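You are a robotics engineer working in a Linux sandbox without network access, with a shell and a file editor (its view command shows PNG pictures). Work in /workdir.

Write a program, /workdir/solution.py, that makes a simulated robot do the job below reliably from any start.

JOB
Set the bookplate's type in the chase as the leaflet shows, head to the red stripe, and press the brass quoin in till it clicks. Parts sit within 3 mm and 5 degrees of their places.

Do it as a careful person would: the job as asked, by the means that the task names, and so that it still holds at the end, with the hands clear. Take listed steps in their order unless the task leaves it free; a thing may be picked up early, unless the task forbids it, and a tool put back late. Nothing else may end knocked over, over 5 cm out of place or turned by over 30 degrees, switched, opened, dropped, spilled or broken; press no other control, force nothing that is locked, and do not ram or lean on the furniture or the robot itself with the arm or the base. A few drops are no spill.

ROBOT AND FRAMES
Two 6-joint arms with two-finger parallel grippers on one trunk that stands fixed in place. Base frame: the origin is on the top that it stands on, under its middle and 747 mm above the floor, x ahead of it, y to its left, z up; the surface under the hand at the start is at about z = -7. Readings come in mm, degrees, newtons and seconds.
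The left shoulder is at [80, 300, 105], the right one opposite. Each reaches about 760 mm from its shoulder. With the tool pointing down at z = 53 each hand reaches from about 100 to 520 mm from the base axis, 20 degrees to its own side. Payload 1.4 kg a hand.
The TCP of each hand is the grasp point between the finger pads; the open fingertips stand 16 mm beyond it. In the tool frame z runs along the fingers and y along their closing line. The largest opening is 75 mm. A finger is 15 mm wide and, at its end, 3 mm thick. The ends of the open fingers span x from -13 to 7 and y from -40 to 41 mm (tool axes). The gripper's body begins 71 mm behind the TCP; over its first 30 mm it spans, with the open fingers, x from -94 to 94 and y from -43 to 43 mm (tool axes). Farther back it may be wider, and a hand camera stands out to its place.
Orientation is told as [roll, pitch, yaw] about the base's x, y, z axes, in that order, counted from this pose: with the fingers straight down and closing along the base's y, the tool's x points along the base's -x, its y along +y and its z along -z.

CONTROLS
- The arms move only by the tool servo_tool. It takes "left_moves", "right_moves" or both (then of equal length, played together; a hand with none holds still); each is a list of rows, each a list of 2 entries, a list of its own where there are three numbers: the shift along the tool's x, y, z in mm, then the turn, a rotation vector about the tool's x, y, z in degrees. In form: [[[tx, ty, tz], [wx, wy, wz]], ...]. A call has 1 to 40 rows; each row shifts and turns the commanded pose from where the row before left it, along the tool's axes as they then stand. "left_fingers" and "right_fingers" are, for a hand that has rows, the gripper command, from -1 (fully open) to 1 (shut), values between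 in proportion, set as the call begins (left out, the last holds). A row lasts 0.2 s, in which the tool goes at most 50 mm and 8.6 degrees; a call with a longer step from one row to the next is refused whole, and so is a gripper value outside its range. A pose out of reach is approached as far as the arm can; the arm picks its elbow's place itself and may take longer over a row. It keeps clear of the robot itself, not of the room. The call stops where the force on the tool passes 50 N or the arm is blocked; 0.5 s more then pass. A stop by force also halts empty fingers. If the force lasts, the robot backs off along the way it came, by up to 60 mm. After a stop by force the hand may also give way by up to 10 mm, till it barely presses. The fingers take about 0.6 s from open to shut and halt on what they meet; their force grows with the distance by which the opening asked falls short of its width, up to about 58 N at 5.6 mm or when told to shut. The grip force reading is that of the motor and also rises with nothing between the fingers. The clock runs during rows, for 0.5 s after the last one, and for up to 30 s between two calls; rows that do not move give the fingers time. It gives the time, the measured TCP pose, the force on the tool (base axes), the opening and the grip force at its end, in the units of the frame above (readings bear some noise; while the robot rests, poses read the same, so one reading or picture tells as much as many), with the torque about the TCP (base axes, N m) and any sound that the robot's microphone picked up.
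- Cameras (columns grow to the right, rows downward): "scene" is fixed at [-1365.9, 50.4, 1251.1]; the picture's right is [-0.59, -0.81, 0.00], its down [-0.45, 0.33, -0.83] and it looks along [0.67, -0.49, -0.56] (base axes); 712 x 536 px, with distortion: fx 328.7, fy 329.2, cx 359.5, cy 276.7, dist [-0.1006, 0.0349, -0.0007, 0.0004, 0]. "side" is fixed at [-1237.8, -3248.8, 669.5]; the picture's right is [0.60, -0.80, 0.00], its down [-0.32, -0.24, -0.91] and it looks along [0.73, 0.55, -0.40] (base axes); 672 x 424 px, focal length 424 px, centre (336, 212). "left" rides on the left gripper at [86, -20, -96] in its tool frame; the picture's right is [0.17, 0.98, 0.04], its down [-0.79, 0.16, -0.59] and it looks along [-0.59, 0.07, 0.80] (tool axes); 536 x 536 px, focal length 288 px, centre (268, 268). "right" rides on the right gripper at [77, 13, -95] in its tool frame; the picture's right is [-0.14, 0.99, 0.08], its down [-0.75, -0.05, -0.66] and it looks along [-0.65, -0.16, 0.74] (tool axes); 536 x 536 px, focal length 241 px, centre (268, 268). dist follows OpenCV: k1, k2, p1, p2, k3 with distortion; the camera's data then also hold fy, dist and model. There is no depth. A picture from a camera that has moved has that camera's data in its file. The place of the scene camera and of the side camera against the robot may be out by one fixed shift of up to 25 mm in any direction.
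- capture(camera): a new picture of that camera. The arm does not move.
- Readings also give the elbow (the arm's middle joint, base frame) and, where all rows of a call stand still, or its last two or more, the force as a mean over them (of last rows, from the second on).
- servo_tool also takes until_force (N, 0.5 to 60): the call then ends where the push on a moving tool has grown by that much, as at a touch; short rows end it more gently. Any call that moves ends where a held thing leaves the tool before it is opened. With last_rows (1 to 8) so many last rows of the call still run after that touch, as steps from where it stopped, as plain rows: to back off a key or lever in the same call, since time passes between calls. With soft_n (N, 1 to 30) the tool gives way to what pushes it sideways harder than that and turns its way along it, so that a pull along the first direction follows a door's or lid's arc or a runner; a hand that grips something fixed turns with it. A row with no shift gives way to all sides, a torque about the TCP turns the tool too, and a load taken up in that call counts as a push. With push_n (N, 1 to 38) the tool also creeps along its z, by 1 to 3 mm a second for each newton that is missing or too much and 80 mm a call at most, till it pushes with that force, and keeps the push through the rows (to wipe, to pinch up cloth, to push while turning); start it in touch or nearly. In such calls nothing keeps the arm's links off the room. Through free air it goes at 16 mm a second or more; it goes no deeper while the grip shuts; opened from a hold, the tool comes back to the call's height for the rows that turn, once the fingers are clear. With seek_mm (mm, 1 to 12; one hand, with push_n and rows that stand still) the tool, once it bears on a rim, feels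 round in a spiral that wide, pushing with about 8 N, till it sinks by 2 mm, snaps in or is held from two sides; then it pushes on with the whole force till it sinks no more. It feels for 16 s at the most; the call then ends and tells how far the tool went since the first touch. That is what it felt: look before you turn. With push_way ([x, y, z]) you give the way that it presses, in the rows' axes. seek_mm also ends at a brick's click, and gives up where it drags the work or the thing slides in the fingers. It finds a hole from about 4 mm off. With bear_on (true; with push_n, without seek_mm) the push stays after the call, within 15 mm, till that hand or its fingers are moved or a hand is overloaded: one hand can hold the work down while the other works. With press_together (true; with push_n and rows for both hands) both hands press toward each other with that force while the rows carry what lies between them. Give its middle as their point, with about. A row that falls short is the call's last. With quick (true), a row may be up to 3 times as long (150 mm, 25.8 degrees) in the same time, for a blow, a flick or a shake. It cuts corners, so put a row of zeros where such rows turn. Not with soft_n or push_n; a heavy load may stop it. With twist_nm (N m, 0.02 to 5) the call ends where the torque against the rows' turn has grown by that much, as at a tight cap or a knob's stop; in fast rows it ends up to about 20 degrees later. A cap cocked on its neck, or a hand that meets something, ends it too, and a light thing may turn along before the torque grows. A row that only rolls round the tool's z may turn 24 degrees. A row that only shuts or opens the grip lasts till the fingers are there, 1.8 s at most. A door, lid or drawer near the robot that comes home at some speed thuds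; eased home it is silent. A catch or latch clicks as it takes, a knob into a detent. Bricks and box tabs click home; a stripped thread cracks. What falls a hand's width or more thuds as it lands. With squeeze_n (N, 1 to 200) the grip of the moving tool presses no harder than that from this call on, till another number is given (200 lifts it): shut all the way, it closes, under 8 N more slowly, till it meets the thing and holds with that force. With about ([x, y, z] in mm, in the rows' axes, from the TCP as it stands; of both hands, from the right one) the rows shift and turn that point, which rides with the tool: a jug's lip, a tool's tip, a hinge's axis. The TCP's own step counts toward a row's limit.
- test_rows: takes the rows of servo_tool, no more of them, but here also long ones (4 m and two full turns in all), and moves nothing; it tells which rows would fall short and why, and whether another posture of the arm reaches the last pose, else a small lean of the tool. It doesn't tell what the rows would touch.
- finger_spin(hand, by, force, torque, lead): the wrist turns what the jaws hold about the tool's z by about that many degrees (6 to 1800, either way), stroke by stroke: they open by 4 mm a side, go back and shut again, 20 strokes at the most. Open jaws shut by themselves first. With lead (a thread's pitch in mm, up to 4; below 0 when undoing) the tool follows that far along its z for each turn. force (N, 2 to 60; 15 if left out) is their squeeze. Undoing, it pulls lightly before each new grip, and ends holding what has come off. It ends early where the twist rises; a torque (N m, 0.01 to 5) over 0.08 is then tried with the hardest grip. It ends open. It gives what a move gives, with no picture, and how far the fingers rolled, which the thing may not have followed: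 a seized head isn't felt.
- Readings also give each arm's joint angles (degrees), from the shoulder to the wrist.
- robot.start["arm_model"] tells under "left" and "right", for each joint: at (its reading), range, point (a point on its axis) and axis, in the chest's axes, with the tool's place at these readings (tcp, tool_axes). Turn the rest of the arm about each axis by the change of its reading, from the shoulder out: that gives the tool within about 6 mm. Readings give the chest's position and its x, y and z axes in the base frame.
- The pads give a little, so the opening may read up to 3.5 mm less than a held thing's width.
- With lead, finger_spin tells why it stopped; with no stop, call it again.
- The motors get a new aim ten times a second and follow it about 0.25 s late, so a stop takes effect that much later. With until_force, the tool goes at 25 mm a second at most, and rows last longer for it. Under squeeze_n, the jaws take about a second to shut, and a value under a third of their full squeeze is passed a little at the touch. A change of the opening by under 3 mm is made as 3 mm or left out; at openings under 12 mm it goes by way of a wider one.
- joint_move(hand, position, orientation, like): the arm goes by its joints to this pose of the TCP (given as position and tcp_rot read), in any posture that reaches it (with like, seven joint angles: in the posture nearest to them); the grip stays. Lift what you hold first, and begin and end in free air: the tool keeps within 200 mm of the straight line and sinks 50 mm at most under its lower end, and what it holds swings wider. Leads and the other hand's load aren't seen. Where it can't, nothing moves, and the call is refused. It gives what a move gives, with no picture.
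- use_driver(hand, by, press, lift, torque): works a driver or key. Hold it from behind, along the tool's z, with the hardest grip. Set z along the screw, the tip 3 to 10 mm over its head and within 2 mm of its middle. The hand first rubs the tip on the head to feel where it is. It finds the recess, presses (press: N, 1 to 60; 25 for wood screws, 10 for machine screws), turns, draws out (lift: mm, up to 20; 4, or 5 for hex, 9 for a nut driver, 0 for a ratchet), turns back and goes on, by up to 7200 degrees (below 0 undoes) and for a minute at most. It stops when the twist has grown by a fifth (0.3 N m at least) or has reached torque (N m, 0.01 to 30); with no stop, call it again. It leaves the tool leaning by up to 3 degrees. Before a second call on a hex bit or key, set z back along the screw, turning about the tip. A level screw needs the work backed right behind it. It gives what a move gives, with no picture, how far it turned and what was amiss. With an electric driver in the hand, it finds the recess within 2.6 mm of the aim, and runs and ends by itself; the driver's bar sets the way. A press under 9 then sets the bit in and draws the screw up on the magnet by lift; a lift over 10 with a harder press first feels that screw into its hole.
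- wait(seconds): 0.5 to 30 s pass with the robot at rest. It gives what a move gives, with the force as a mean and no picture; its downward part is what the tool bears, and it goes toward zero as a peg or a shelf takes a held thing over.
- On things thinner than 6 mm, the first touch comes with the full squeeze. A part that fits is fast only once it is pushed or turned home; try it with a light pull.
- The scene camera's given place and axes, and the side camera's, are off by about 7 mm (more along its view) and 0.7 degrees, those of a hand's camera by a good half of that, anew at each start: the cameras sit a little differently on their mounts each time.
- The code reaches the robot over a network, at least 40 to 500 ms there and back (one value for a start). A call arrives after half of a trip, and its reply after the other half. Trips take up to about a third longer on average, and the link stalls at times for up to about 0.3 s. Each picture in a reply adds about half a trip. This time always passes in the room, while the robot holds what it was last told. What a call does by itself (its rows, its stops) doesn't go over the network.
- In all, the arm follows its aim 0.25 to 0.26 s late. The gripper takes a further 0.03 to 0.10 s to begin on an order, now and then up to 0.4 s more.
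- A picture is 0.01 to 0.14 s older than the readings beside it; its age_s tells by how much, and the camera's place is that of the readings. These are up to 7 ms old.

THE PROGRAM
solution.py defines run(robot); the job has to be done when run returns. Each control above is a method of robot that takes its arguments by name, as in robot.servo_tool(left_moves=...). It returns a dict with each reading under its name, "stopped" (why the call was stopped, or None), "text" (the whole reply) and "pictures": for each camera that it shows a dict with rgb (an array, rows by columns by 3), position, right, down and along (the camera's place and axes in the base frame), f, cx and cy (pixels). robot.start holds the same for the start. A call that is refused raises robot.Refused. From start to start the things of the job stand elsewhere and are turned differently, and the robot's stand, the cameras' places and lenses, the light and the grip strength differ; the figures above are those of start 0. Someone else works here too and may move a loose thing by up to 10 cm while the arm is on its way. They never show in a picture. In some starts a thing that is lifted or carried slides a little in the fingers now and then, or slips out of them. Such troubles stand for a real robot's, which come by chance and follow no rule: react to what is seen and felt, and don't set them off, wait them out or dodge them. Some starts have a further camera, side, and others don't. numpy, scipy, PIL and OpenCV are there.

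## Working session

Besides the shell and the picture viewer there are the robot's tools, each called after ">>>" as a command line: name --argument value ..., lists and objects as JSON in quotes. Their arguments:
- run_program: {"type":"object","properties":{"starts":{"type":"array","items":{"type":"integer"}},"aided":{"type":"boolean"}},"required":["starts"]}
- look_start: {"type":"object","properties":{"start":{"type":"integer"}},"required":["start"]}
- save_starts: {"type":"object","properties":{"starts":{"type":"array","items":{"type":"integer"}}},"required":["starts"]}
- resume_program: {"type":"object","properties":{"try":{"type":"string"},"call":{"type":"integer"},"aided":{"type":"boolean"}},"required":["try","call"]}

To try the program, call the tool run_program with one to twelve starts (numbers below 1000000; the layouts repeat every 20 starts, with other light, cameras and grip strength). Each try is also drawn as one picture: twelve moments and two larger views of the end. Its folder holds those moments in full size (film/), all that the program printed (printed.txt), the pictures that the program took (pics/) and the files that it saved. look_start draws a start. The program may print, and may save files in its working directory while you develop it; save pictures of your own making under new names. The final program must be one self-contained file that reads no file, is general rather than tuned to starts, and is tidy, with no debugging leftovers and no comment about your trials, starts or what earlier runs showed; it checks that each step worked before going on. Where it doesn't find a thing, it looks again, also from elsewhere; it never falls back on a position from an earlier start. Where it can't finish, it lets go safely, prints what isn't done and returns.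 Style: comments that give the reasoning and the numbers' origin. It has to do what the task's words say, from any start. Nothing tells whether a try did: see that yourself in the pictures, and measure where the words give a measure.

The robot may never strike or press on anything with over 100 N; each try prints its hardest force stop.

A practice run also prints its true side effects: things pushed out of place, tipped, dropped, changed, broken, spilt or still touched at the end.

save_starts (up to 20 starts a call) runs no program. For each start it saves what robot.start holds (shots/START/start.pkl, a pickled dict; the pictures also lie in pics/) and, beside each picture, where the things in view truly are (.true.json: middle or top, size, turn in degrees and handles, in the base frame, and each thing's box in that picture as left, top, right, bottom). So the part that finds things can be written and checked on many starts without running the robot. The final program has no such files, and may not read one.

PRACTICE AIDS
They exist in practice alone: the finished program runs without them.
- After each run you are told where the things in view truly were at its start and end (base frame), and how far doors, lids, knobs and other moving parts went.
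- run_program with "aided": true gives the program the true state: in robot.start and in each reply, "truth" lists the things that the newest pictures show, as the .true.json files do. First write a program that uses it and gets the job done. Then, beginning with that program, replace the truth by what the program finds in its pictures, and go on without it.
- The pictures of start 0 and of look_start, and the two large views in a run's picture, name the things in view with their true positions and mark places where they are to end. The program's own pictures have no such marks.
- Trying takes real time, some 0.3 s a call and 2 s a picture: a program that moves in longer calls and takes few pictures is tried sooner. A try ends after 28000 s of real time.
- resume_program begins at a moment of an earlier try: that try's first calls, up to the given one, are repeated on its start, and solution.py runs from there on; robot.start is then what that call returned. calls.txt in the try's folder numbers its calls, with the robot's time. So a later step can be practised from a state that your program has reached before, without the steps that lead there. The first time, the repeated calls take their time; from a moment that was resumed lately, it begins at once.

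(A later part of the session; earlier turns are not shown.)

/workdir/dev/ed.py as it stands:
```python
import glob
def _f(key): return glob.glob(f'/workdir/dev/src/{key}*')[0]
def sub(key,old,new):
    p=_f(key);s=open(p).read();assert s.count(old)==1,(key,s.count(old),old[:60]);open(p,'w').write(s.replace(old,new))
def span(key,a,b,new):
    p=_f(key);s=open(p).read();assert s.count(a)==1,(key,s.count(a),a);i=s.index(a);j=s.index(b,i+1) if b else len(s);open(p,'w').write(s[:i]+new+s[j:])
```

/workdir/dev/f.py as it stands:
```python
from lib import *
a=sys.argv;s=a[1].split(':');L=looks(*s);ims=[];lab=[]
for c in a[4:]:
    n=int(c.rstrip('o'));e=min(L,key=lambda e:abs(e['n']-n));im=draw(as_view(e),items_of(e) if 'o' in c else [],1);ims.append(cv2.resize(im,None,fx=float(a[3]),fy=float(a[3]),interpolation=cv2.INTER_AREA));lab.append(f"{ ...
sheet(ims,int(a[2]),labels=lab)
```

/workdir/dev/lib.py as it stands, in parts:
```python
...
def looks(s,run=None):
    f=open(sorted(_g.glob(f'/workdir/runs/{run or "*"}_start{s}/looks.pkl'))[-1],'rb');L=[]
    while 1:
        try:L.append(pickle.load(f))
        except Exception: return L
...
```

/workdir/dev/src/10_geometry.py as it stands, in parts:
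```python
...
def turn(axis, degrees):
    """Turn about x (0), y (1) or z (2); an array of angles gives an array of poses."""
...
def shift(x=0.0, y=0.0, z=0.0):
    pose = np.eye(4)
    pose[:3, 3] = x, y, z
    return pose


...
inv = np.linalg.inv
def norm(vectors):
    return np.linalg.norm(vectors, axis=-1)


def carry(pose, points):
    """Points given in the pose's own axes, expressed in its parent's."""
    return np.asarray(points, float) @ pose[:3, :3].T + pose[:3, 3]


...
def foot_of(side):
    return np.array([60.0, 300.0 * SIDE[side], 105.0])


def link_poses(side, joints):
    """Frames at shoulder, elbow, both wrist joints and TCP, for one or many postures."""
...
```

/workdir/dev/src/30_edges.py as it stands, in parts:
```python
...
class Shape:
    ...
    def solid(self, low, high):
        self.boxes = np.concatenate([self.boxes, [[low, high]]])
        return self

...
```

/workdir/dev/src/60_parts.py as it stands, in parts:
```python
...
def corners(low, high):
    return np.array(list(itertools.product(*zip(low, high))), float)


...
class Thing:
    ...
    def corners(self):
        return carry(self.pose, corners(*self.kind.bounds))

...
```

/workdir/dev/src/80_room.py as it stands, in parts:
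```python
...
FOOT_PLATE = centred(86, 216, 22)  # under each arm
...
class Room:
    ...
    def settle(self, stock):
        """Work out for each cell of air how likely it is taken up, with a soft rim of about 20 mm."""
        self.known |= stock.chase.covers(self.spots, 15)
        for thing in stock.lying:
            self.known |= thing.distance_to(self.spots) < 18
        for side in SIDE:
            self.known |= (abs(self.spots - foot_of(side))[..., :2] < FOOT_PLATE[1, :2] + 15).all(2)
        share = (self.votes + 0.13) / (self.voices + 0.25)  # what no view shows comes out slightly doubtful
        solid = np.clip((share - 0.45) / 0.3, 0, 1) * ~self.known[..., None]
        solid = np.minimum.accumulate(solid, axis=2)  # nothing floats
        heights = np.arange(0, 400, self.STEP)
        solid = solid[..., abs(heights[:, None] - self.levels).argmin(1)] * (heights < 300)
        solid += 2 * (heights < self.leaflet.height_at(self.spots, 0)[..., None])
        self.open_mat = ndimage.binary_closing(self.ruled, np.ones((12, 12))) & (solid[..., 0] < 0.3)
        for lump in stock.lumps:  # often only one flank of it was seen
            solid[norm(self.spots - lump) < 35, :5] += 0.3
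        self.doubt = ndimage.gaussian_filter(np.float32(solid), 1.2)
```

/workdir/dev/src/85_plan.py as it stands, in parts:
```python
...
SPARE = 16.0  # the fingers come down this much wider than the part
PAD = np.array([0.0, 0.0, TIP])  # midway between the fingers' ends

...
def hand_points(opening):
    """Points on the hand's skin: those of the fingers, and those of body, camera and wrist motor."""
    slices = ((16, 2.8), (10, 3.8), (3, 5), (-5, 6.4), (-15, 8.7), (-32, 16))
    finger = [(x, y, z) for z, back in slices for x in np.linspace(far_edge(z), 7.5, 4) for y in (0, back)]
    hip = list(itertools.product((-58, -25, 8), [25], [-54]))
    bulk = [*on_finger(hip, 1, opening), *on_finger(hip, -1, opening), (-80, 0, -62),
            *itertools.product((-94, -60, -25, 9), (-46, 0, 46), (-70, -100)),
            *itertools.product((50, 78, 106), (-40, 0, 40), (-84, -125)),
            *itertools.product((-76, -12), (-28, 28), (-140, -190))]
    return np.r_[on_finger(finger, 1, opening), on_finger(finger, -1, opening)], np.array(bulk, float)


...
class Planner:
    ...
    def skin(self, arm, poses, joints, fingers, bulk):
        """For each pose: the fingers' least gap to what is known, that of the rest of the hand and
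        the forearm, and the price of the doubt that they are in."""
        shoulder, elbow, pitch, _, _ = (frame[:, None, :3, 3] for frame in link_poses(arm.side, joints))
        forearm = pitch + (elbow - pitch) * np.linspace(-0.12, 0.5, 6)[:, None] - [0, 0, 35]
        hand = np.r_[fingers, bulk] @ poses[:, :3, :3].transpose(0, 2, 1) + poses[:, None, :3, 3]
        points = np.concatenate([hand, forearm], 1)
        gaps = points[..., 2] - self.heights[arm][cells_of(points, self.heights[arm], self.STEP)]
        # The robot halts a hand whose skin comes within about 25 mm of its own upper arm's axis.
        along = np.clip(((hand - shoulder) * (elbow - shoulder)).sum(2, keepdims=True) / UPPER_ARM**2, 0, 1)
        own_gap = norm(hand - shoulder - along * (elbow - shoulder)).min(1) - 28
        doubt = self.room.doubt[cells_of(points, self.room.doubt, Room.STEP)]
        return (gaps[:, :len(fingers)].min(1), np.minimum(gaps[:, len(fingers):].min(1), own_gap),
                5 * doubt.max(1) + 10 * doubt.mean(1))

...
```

View /workdir/pics/m.png

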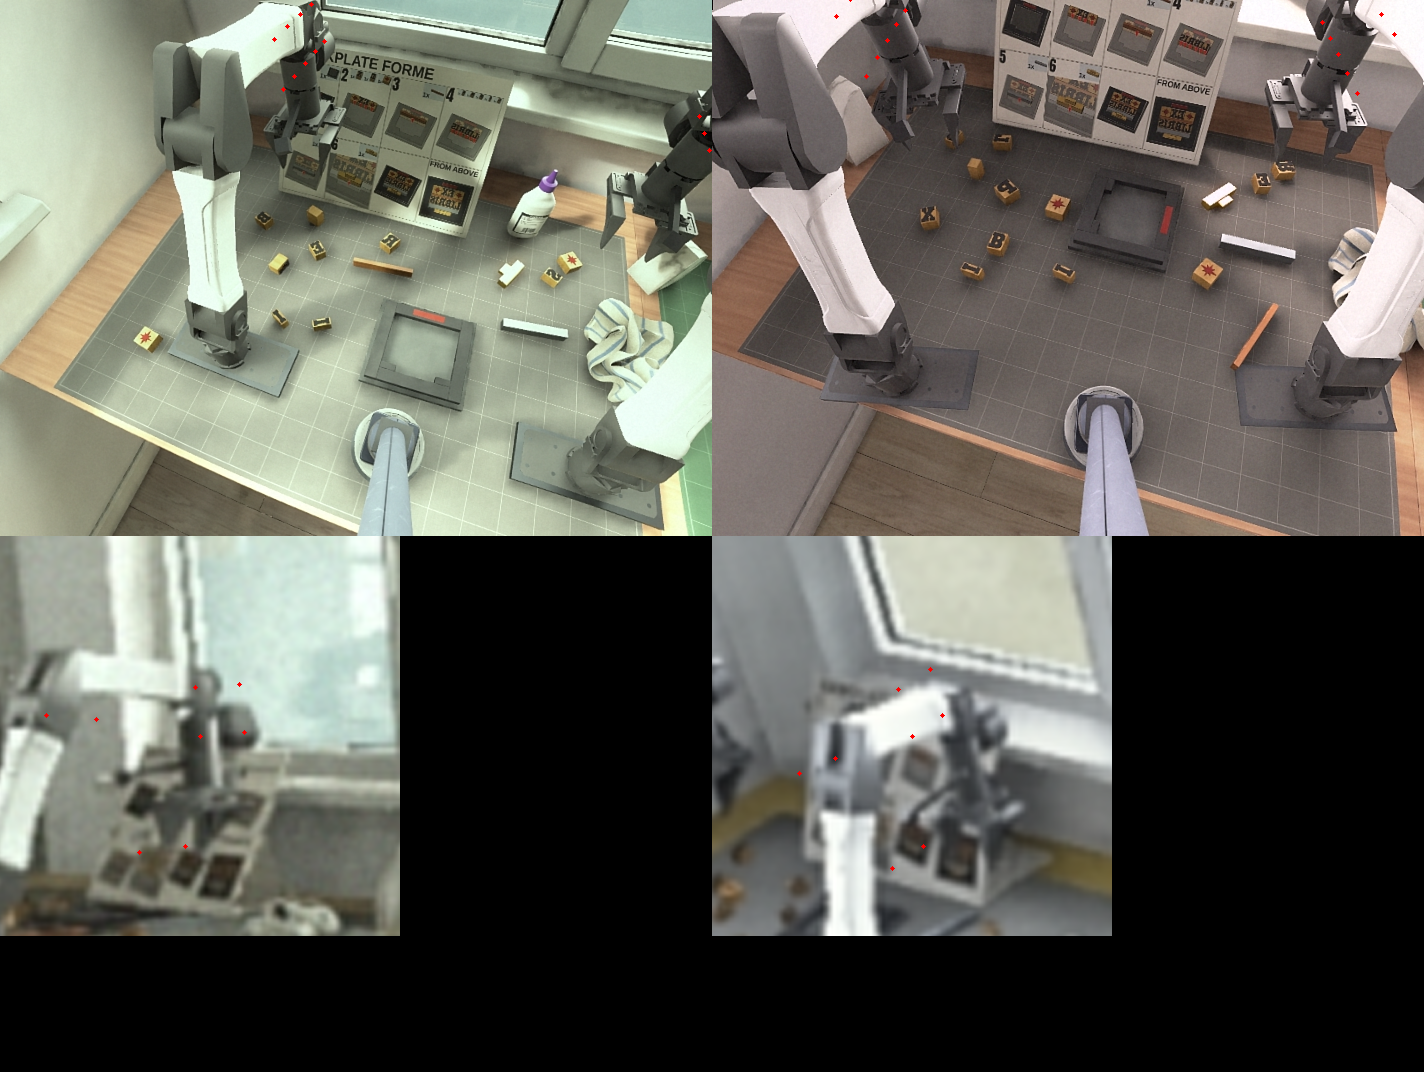

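```bash
cd /workdir/dev; python3 - <<'E'
from ed import *
sub('85','''        shoulder, elbow, pitch, _, _ = (frame[:, None, :3, 3] for frame in link_poses(arm.side, joints))
        forearm = pitch + (elbow - pitch) * np.linspace(-0.12, 0.5, 6)[:, None] - [0, 0, 35]
        hand = np.r_[fingers, bulk] @ poses[:, :3, :3].transpose(0, 2, 1) + poses[:, None, :3, 3]
        points = np.concatenate([hand, forearm], 1)
''','''        frames = link_poses(arm.side, joints)
        shoulder, elbow, pitch = (frame[:, None, :3, 3] for frame in frames[:3])
        forearm = pitch + (elbow - pitch) * np.linspace(-0.12, 0.5, 6)[:, None] - [0, 0, 35]
        hand, motor = (local @ frame[:, :3, :3].transpose(0, 2, 1) + frame[:, None, :3, 3]
                       for local, frame in ((np.r_[fingers, bulk], poses), (WRIST_MOTOR, frames[2])))
        points = np.concatenate([hand, forearm, motor], 1)
''')
sub('85','''PAD = np.array''','''WRIST_MOTOR = corners((55, -30, -105), (100, 30, -40))  # it stands out ahead of the wrist; in the axes of its link
PAD = np.array''')
sub('85','those of body, camera and wrist motor.','those of body, camera and wrist.')
sub('80','''        for lump in stock.lumps:  #''','''        # Window sills overhang the bench at wrist height, from 80 mm beyond the ruling's far and left ends.
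        local = carry(inv(self.grid), self.spots)[..., :2]
        solid[(local > np.percentile(local[self.ruled], 98, axis=0) + 80).any(2), 9:] = 1
        for lump in stock.lumps:  #''')
E
grep -h "short" ../runs/0[12]*/out.txt | grep -v "held thing" | cut -c1-230 | sed 's/  */ /g'; grep -c short ../runs/0[12]*/out.txt | grep -v ':0'; cat src/40_hand.py | head -60
```

```text
 raise Trouble(f"the {self.side} arm fell short: {reply['stopped']}")
<run_path>.Trouble: the left arm fell short: None
 raise Trouble(f"the {self.side} arm fell short: {reply['stopped']}")
<run_path>.Trouble: the left arm fell short: None
 raise Trouble(f"the {self.side} arm fell short: {reply['stopped']}")
<run_path>.Trouble: the right arm fell short: None
 raise Trouble(f"the {self.side} arm fell short: {reply['stopped']}")
<run_path>.Trouble: the right arm fell short: None
305 617 short 18.49 5.13 [-26.63 35.41 97.14 46.28 -35.89 83.17] [-26.34 34.5 96.32 43.56 -36.74 82.16] []
305 617 Trouble the left arm fell short: None ['advance', 'bring_on', 'take', 'steer', 'move', 'follow']
133 234 short 18.47 1.66 [ 52.13 -4.61 146.27 59.04 33.76 -56.08] [ 52.91 -7.81 143.33 65.26 32.61 -57.28] ['head pan, tilt: [19.4, 57.6]']
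133 234 Trouble the left arm fell short: None ['advance', 'bring_on', 'take', 'steer', 'move', 'follow']
138 245 short 23.86 51.07 [112.93 -31.25 133. 68.95 -11.73 -54.69] [104.46 -32.8 133.52 67.92 2.61 3.53] ['head pan, tilt: [19.4, 57.6]']
138 245 Trouble the left arm fell short: None ['recover', 'look_round', 'go', 'travel', 'follow']
234 450 short 16.47 3.59 [ -3.55 49.05 52.41 72.22 21.93 -96.73] [ -4.05 48.33 52.11 76.81 22.44 -96.7 ] ['head pan, tilt: [-0.4, 54.1]']
234 450 Trouble the left arm fell short: None ['advance', 'bring_on', 'go', 'travel', 'follow']
425 794 short 161.12 32.95 [ -0.35 72.66 14.47 55.12 -17.91 -22.88] [ -3.88 64.2 19.24 83.19 -36.22 -18.52] ['head pan, tilt: [-0.4, 54.1]', 'stops so far: 1, the hardest at 57 N', 'stopped in row 25 (left hand): the forc
425 794 Trouble the left arm fell short: stopped in row 25 (left hand): the force on the tool passed its limit at 57 N (the readings are from after the stop); the commanded pose is now the measured one ['recover', 'back_off', 'p
 98 188 short 21.17 0.56 [-30.43 -18.16 141. 71.42 0.65 45.94] [-31.13 -18.94 136.59 76.76 0.57 46.26] []
 98 188 Trouble the left arm fell short: None ['advance', 'bring_on', 'take', 'steer', 'move', 'follow']
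108 213 short 25.16 0.59 [-31.19 -17.36 140.66 71.53 0.87 46.15] [-30.97 -18.39 135.44 77.79 0.77 46.56] []
108 213 Trouble the left arm fell short: None ['advance', 'bring_on', 'take', 'steer', 'move', 'follow']
 51 117 short 9.32 2.18 [ 18.64 26.26 105.31 47.54 -20.89 90.64] [ 18.92 26.04 104.81 46.62 -22.3 90.57] []
 51 117 Trouble the left arm fell short: None ['advance', 'bring_on', 'take', 'steer', 'move', 'follow']
126 241 short 14.75 0.4 [ 32.51 -36.02 150.63 62.35 -4.98 -70.42] [ 32.1 -37.05 147.64 66.36 -4.97 -70.24] ['head pan, tilt: [2.7, 58.3]']
126 241 Trouble the right arm fell short: None ['advance', 'bring_on', 'take', 'steer', 'move', 'follow']
137 272 short 11.34 0.15 [ 52.05 -36.61 150.77 65.87 9.5 89.51] [ 51.66 -37.21 148.39 68.96 9.5 90.22] ['head pan, tilt: [2.7, 58.3]']
137 272 Trouble the right arm fell short: None ['advance', 'bring_on', 'take', 'steer', 'move', 'follow']
141 276 short 17.06 0.86 [ 76.36 -20.74 148.83 56.07 39.54 94.87] [ 75.4 -22.87 146.03 60.99 39.93 95.63] []
141 276 Trouble the left arm fell short: None ['advance', 'bring_on', 'take', 'steer', 'move', 'follow']
205 435 short 27.0 0.78 [ 95.83 11.88 123.7 61.49 -21.69 47.24] [ 95.7 9.26 120.33 67.98 -22.22 46.87] ['the left forearm leant on something, up to 20 N', 'stops so far: 1', 'stopped in row 4 (left hand): the arm was bl
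205 435 Trouble the left arm fell short: stopped in row 4 (left hand): the arm was blocked; the commanded pose is now the measured one ['advance', 'bring_on', 'put_down', 'move', 'follow']
131 288 short 9.23 0.2 [ 33.1 -36.21 150.59 62.51 -5.49 -71.21] [ 32.85 -36.54 148.59 64.92 -5.52 -71.17] []
131 288 Trouble the right arm fell short: None ['advance', 'bring_on', 'take', 'steer', 'move', 'follow']
142 324 short 11.65 0.22 [ 51.37 -36.87 150.84 65.99 9.9 90.23] [ 51.35 -37.19 148.29 68.86 10. 90.27] []
142 324 Trouble the right arm fell short: None ['advance', 'bring_on', 'take', 'steer', 'move', 'follow']
153 362 short 11.35 0.52 [ 33.21 -36. 150.58 62.44 -5.43 -71.2 ] [ 32.71 -36.44 148.15 65.37 -5.45 -71.05] []
153 362 Trouble the right arm fell short: None ['advance', 'bring_on', 'take', 'steer', 'move', 'follow']
166 401 short 10.84 0.09 [ 50.79 -36.55 150.69 66.09 10.1 90.61] [ 50.56 -37.11 148.41 69.07 10.1 90.97] []
166 401 Trouble the right arm fell short: None ['advance', 'bring_on', 'take', 'steer', 'move', 'follow']
175 437 short 14.05 0.03 [ 92.25 -19.85 145.75 69.96 -15.75 46.59] [ 92.54 -21.4 143.33 74.08 -15.63 46.15] []
175 437 Trouble the right arm fell short: None ['advance', 'bring_on', 'take', 'steer', 'move', 'follow']
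196 320 short 10.61 0.41 [ 62.99 4.83 127.91 52.42 5.84 -33.26] [ 63.16 3.68 126.48 55.01 6. -33.06] []
196 320 Trouble the right arm fell short: None ['recover', 'back_off', 'put_aside', 'put_down', 'let_go', 'fingers', 'follow']
115 277 short 21.76 0.21 [-30.33 -17.52 140.74 71.69 0.56 45.91] [-30.85 -18.87 136.49 77.35 0.51 46.4 ] []
115 277 Trouble the left arm fell short: None ['advance', 'bring_on', 'take', 'steer', 'move', 'follow']
125 306 short 25.4 1.34 [-31.28 -17.72 140.76 71.67 0.73 46.18] [-30.4 -18.46 135.38 77.91 0.65 46.46] []
125 306 Trouble the left arm fell short: None ['advance', 'bring_on', 'take', 'steer', 'move', 'follow']
../runs/012_start112/out.txt:2
../runs/014_start112/out.txt:2
../runs/015_start103/out.txt:2
../runs/015_start112/out.txt:2
../runs/017_start103/out.txt:4
../runs/018_start103/out.txt:2
../runs/019_start101/out.txt:4
../runs/019_start105/out.txt:4
../runs/019_start117/out.txt:4
../runs/020_start102/out.txt:2
../runs/021_start118/out.txt:2
../runs/022_start108/out.txt:4
../runs/022_start118/out.txt:2
../runs/024_start102/out.txt:4
../runs/024_start120/out.txt:2
../runs/024_start121/out.txt:6
../runs/024_start122/out.txt:10
../runs/024_start126/out.txt:2
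../runs/024_start128/out.txt:4
# ======================================================================================
# The hand as its own camera sees it
# ======================================================================================

# A finger's outline, traced in pictures of the hand and scaled by touching the mat: tool x,
# distance outward from half the opening, tool z. It runs from the far edge round the tip
# and up the back.
TIP = 16.0
FINGER = np.array([[-42.9, 1.5, -29.2], [-6.4, -0.1, 13.4], [5.5, 0.2, TIP], [6.4, 2.8, TIP],
                   [6.9, 7.7, -12.6], [6.8, 24.5, -52.2], [6.8, 25.5, -62.2]])
FULL_OPENING = 75.0


def on_finger(points, which, opening):
    return (np.asarray(points, float) + [0, opening / 2, 0]) * [1, which, 1]


def find_mount(views, told_mount):
    """Where the camera truly sits on the hand. Its given place is some mm out, so it is
    shifted till the fingers' outline lies on the edges that stay put through all the views."""
    still_edges = np.median([edge_field(view.rgb, 0.8, 0.08) for view in views], axis=0)
    outline = Shape()
    for which in (-1, 1):
        for a, b in itertools.pairwise(on_finger(FINGER, which, FULL_OPENING)):
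            outline.line(a, b, step=1.5)
    camera = copy.copy(views[0])
    camera.pose = told_mount
    for span, blur in ((10.0, 1.5), (1.2, 0.6)):
        points = outline.pieces[:, 0]
        along = camera.project(points + outline.pieces[:, 1]) - camera.project(points)
        twice = 2 * np.arctan2(along[:, 0], -along[:, 1])
        steps = np.linspace(-span, span, 31)
        shifts = np.array(list(itertools.product(steps, steps, 1.8 * steps))) @ told_mount[:3, :3].T
        found = sample(cv2.GaussianBlur(still_edges, (0, 0), blur), camera.project(points - shifts[:, None]))
        agreement = (found * np.c_[np.cos(twice), np.sin(twice)]).sum((1, 2))
        camera.pose = shift(*shifts[agreement.argmax()]) @ camera.pose
    return camera.pose


def sight_past_hand(view, mount, opening):
    """Mask of the pixels that neither the fingers nor the gripper's body cover."""
    lower = np.r_[FINGER[1:5], [[-28, 0, -12], [-28, 7, -12], [7, 0, -12]]]
    upper = np.r_[FINGER[4:], lower[-3:], [FINGER[0], [7, 2, -62], [-74, 2, -62], [-74, 25, -62]]]
    solids = [on_finger(part, which, opening) for part in (lower, upper) for which in (-1, 1)]
    half = max(52, opening / 2 + 26)
    solids.append(list(itertools.product((8, -94), (-half, half), (-63, -103))))
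    solids.append(list(itertools.product((-10, -80), (-35, 35), (-100, -150))))
    mask = np.ones(view.rgb.shape[:2], np.uint8)
    for solid in solids:
        pixels = view.project(carry(view.pose @ inv(mount), solid))
        cv2.fillConvexPoly(mask, cv2.convexHull(np.round(pixels).astype(np.int32)), 0)
    return cv2.erode(mask, np.ones((5, 5), np.uint8))


# ======================================================================================
# What the arms' readings truly mean
# ======================================================================================

class ArmModel:
    """Turns joint readings into the hand's true pose. It is fitted to all the places at
```

```bash
cd /workdir/dev; cat > t32.py <<'E'
from lib import *
Q=[('left',[52.91,-7.81,143.33,65.26,32.61,-57.28],50),('left',[-31.13,-18.94,136.59,76.76,0.57,46.26],40),('left',[-30.97,-18.39,135.44,77.79,0.77,46.56],40),
('right',[32.1,-37.05,147.64,66.36,-4.97,-70.24],25),('right',[51.66,-37.21,148.39,68.96,9.5,90.22],25),('left',[75.4,-22.87,146.03,60.99,39.93,95.63],50),
('right',[32.85,-36.54,148.59,64.92,-5.52,-71.17],25),('right',[92.54,-21.4,143.33,74.08,-15.63,46.15],25),('right',[63.16,3.68,126.48,55.01,6.,-33.06],20),('left',[-30.4,-18.46,135.38,77.91,0.65,46.46],40)]
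for side,q,o in Q:
    q=np.array(q);F=link_poses(side,q);loc=np.concatenate(hand_points(o));H=carry(F[-1],loc);sh,el=F[0][:3,3],F[1][:3,3]
    al=np.clip((H-sh)@(el-sh)/264**2,0,1);d=norm(H-sh-al[:,None]*(el-sh));i=d.argmin()
    B=carry(inv(shift(*foot_of(side)*[1,1,0])@turn(2,q[0])),H);r=norm(B[:,:2]);j=r.argmin()
    print(side,q.round(),'tcp',F[-1][:3,3].round(),'low',H[:,2].min().round(),'| arm',d[i].round(),loc[i],(al[i]*264).round(),'| col',r[j].round(),loc[j].round(),B[j].round(),'wrist',carry(inv(shift(*foot_of(side)*[1,1,0])@turn(2,q[0])),F[3][:3,3]).round())
E
python3 t32.py; python3 f.py 128 4 0.62 114 124 && cp ../pics/m.png ../pics/m1.png && python3 f.py 122 4 0.62 130 141 174 184 && python3 -c "
import cv2,numpy as np
a,b=cv2.imread('../pics/m1.png'),cv2.imread('../pics/m.png');cv2.imwrite('../pics/m.png',np.vstack([a,b]))"
```

```text
left [ 53.  -8. 143.  65.  33. -57.] tcp [ 28. 459.  61.] low 43.0 | arm 86.0 [-25. -50. -54.] 0.0 | col 102.0 [-25. -50. -54.] [88. 51. 89.] wrist [172.   0. 165.]
left [-31. -19. 137.  77.   1.  46.] tcp [121. 228.  69.] low 48.0 | arm 49.0 [  7.5  36.  -32. ] 0.0 | col 63.0 [ 50.  40. -84.] [ 49. -39. 166.] wrist [161.  -0. 222.]
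left [-31. -18. 135.  78.   1.  47.] tcp [123. 228.  73.] low 52.0 | arm 51.0 [  7.5  36.  -32. ] 0.0 | col 65.0 [ 50.  40. -84.] [ 51. -40. 170.] wrist [163.   0. 226.]
right [ 32. -37. 148.  66.  -5. -70.] tcp [ 138. -219.   42.] low 25.0 | arm 47.0 [  9. -46. -70.] 0.0 | col 64.0 [   9.  -46. -100.] [ 58.  28. 140.] wrist [115.   0. 212.]
right [ 52. -37. 148.  69.  10.  90.] tcp [ 141. -224.   37.] low 20.0 | arm 45.0 [-25.  46. -70.] 0.0 | col 64.0 [-25.  46. -70.] [ 64.  -3. 111.] wrist [110.   0. 209.]
left [ 75. -23. 146.  61.  40.  96.] tcp [ 25. 457.  35.] low 18.0 | arm 83.0 [   9.   46. -100.] 0.0 | col 101.0 [  8.  50. -54.] [97. 29. 72.] wrist [150.   0. 191.]
right [ 33. -37. 149.  65.  -6. -71.] tcp [ 140. -218.   37.] low 20.0 | arm 49.0 [  9. -46. -70.] 0.0 | col 66.0 [   9.  -46. -100.] [ 59.  29. 134.] wrist [116.   0. 207.]
right [ 93. -21. 143.  74. -16.  46.] tcp [ 132. -225.   64.] low 46.0 | arm 50.0 [  9.  46. -70.] 15.0 | col 60.0 [  9.  46. -70.] [ 51. -32. 133.] wrist [143.   0. 201.]
right [ 63.   4. 126.  55.   6. -33.] tcp [116. -99.  24.] low 7.0 | arm 98.0 [ 106.  -40. -125.] 60.0 | col 117.0 [106. -40. -84.] [102.  57. 119.] wrist [256.   0. 183.]
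left [-30. -18. 135.  78.   1.  46.] tcp [123. 228.  73.] low 52.0 | arm 51.0 [  7.5  36.  -32. ] 0.0 | col 65.0 [ 50.  40. -84.] [ 51. -40. 170.] wrist [163.   0. 226.]
```

```bash
cd /workdir/dev; cat >> t32.py <<'E'
import glob
def feats(side,q,o):
    F=link_poses(side,q);f,b=hand_points(o);loc=np.r_[f,b];H=carry(F[-1],loc);sh,el=F[0][:3,3],F[1][:3,3]
    P=H-foot_of(side)*[1,1,0];d=norm(P-np.clip(P,*FOOT_PLATE));i=d.argmin()
    return d[i],norm(H-sh).min(),P[i].round(),loc[i].round()
print()
for side,q,o in Q: print(feats(side,np.array(q),o))
R=[]
for d in sorted(glob.glob('/workdir/runs/02[024]*')+glob.glob('/workdir/runs/019*')):
    run,s=d.split('/')[-1].split('_start')
    for e in looks(s,run): R.append((*feats(e['side'],e['joints'],e['opening']),s,e['n'],e['joints'].round()))
for k in (0,1):
    print()
    for r in sorted(R,key=lambda r:r[k])[:12]: print(np.round(r[:2]),*r[2:])
E
python3 t32.py | tail -38
```

```text
left [-30. -18. 135.  78.   1.  46.] tcp [123. 228.  73.] low 52.0 | arm 51.0 [  7.5  36.  -32. ] 0.0 | col 65.0 [ 50.  40. -84.] [ 51. -40. 170.] wrist [163.   0. 226.]

(np.float64(32.85588194452976), np.float64(86.38837384208584), array([-41., 132.,  45.]), array([ -6., -28.,  16.]))
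(np.float64(31.186064680305922), np.float64(48.953037785846114), array([ 56., -94.,  50.]), array([  8., -23.,  16.]))
(np.float64(35.33461713319756), np.float64(50.94168346383269), array([ 58., -94.,  54.]), array([  8., -23.,  16.]))
(np.float64(21.821738289920233), np.float64(47.421858461553285), array([65., 73., 25.]), array([  8., -15.,  16.]))
(np.float64(19.80896490223025), np.float64(44.59308428212752), array([61., 71., 29.]), array([-10.,  16.,  10.]))
(np.float64(19.601691025683383), np.float64(83.17216186800263), array([-36., 127.,  28.]), array([ 8., 30.,  3.]))
(np.float64(21.867023334494267), np.float64(48.51030148147435), array([65., 73., 26.]), array([  8., -16.,  10.]))
(np.float64(31.323353355094653), np.float64(52.340181863264746), array([62., 63., 47.]), array([-6., 15., 16.]))
(np.float64(77.37830998217969), np.float64(100.98776360750136), array([ 58., 184.,  29.]), array([  8., -16.,  -5.]))
(np.float64(36.09937159708808), np.float64(50.89067688263887), array([ 59., -94.,  55.]), array([  8., -23.,  16.]))

[ 3. 66.] [ 45. -52.  24.] [ 8. 19. 16.] 108 124 [-19.   7. 137.  70.  -8.  29.]
[ 3. 67.] [ 46. -53.  24.] [ 8. 19. 16.] 128 140 [-19.   7. 137.  70.  -8.  30.]
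[ 7. 69.] [ 50. 111.  11.] [ 8. 13. 16.] 108 390 [ 46.  15. 127.  69.   5. -15.]
[ 8. 61.] [51. 89. 22.] [  8. -23.   3.] 125 312 [ 34. -29. 150.  59.   3. -64.]
[ 9. 71.] [ 50. 113.  12.] [ 8. 13. 16.] 128 412 [ 46.  15. 127.  69.   5. -16.]
[10. 58.] [49. 83. 29.] [  8. -29.  16.] 105 269 [ 18. -18. 144.  64.  14. -47.]
[10. 56.] [ 53. -73.  24.] [ 8. 22. 10.] 115 260 [-53. -23. 144.  64.  11.  62.]
[11. 54.] [48. 83. 31.] [  8. -29.  16.] 125 305 [ 33. -31. 145.  65.   3. -64.]
[11. 66.] [54. 90.  6.] [  8. -21.  16.] 105 272 [ 19. -15. 148.  58.  14. -47.]
[11. 64.] [-35. 118.  27.] [  8. -23.  16.] 116 78 [104. -25. 142.  58.  -5. -46.]
[12. 65.] [-41. 120.  22.] [  8. -19.  -5.] 116 84 [104. -23. 146.  51.  -5. -46.]
[16. 74.] [ 24. 120.  32.] [ 8. 24. 16.] 111 100 [ 77. -12. 134.  64.   7.  44.]

[57. 44.] [ 40. -89.  79.] [106.   0. -84.] 128 210 [-30. -17. 142.  43.   7.  27.]
[82. 45.] [ 40. -88. 104.] [106.   0. -84.] 128 204 [-30. -20. 138.  50.   7.  27.]
[35. 46.] [ 57. -97.  54.] [  8. -27.  16.] 128 114 [-31. -19. 136.  78.   0.  46.]
[35. 47.] [ 58. -98.  53.] [  8. -27.  16.] 108 97 [-31. -19. 136.  78.   1.  46.]
[32. 47.] [75.  7. 19.] [  8. -20.  16.] 113 333 [-20. -11. 142.  65.   7. -32.]
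[32. 47.] [75.  8. 19.] [  8. -20.  16.] 113 348 [-20. -11. 142.  65.   7. -32.]
[25. 48.] [64. 70. 35.] [-6. 15. 16.] 102 136 [ 52. -38. 146.  72.  10.  90.]
[26. 48.] [65. 70. 35.] [-6. 15. 16.] 122 165 [ 50. -37. 146.  72.  10.  91.]
[96. 49.] [139. -73.   9.] [  8. -20.  16.] 115 188 [-18.  -3. 133.  56.  -2.   0.]
[37. 49.] [ 60. -98.  55.] [  8. -27.  16.] 108 107 [-31. -18. 135.  78.   1.  47.]
[26. 49.] [65. 71. 37.] [-6. 15. 16.] 122 141 [ 51. -37. 145.  72.  10.  91.]
[34. 49.] [74. 14. 35.] [  8. -22.  16.] 117 301 [-11. -20. 142.  70.  -1. -56.]
```

```bash
cd /workdir; wc -l dev/src/*; cat dev/build.py; cat dev/ed.py; cat dev/dbg.py; ls runs | tail -15
```

```text
   169 dev/src/10_geometry.py
   199 dev/src/20_view.py
   182 dev/src/30_edges.py
   145 dev/src/40_hand.py
   197 dev/src/50_arm.py
   185 dev/src/60_parts.py
   205 dev/src/70_find.py
   211 dev/src/75_stock.py
   162 dev/src/80_room.py
   281 dev/src/85_plan.py
   475 dev/src/90_job.py
  2411 total
import glob,sys
s=''.join(open(f).read() for f in sorted(glob.glob('/workdir/dev/src/*.py'))).rstrip()+'\n'
if len(sys.argv)==1: s=''.join(l for l in s.splitlines(True) if not l.rstrip().endswith('#D'))
for f in sys.argv[1:]: s+='\n\n'+open('/workdir/dev/'+f).read()
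open('/workdir/solution.py','w').write(s);compile(s,'s','exec');print(len(s.splitlines()),'lines')
import glob
def _f(key): return glob.glob(f'/workdir/dev/src/{key}*')[0]
def sub(key,old,new):
    p=_f(key);s=open(p).read();assert s.count(old)==1,(key,s.count(old),old[:60]);open(p,'w').write(s.replace(old,new))
def span(key,a,b,new):
    p=_f(key);s=open(p).read();assert s.count(a)==1,(key,s.count(a),a);i=s.index(a);j=s.index(b,i+1) if b else len(s);open(p,'w').write(s[:i]+new+s[j:])
import pickle,time,traceback
np.set_printoptions(precision=2,suppress=True,linewidth=200)
_OUT=open('out.txt','w');_T=[0.];_N=[0];_PICS=[]
def say(*a): print('%3d %5.0f'%(_N[0],_T[0]),*[np.round(x,2) if isinstance(x,(float,np.floating)) else x for x in a],file=_OUT,flush=True)
class Spy:
    def __init__(s,r): s.r=r;s.start=r.start;s.Refused=r.Refused;s.last=r.start
    def __getattr__(s,n):
        def f(**k):
            _N[0]+=1;o=getattr(s.r,n)(**k);_T[0]=o.get('time',_T[0])
            if n!='capture': s.last=o
            if o.get('truth'): s.truth=o['truth']
            return o
        return f
def overlay(view,items,name):
    z=2;im=cv2.resize(view.rgb[...,::-1],None,fx=z,fy=z,interpolation=cv2.INTER_CUBIC)
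    for k,(sh,pose) in enumerate(items):
        P=visible_pieces(view,sh,pose,[it for j,it in enumerate(items) if j!=k])
        for a,b in zip(view.project(carry(pose,P[:,0]-.4*P[:,1])),view.project(carry(pose,P[:,0]+.4*P[:,1]))):
            cv2.line(im,tuple(np.int32(((a+.5)*z-.5)*16)),tuple(np.int32(((b+.5)*z-.5)*16)),(0,255,0),1,cv2.LINE_AA,4)
    cv2.imwrite('v%03d%s.jpg'%(_N[0],name),im[::-1,::-1],[1,88])
_LAST=[None];_KF=open('looks.pkl','wb')
def keep(job,view,arm):
    K=job.stock;items=[('chase',K.chase.pose)]+[(t.kind.name,t.pose) for t in K.lying]
    pickle.dump(dict(n=_N[0],side=arm.side,pose=view.pose,mount=arm.mount,opening=view.opening,on_grid=view.on_grid,tint=view.tint,f=view.focal,c=view.centre,scale=K.chase.scale,items=items,lumps=list(K.lumps),values=arm.model.values,grid=arm.grid,joints=view.joints,
        held=(K.held.kind.name,K.held.pose) if K.held else None,png=cv2.imencode('.png',view.rgb)[1]),_KF);_KF.flush()
022_start117
022_start118
022_start119
024_start102
024_start113
024_start114
024_start120
024_start121
024_start122
024_start123
024_start124
024_start125
024_start126
024_start127
024_start128
```

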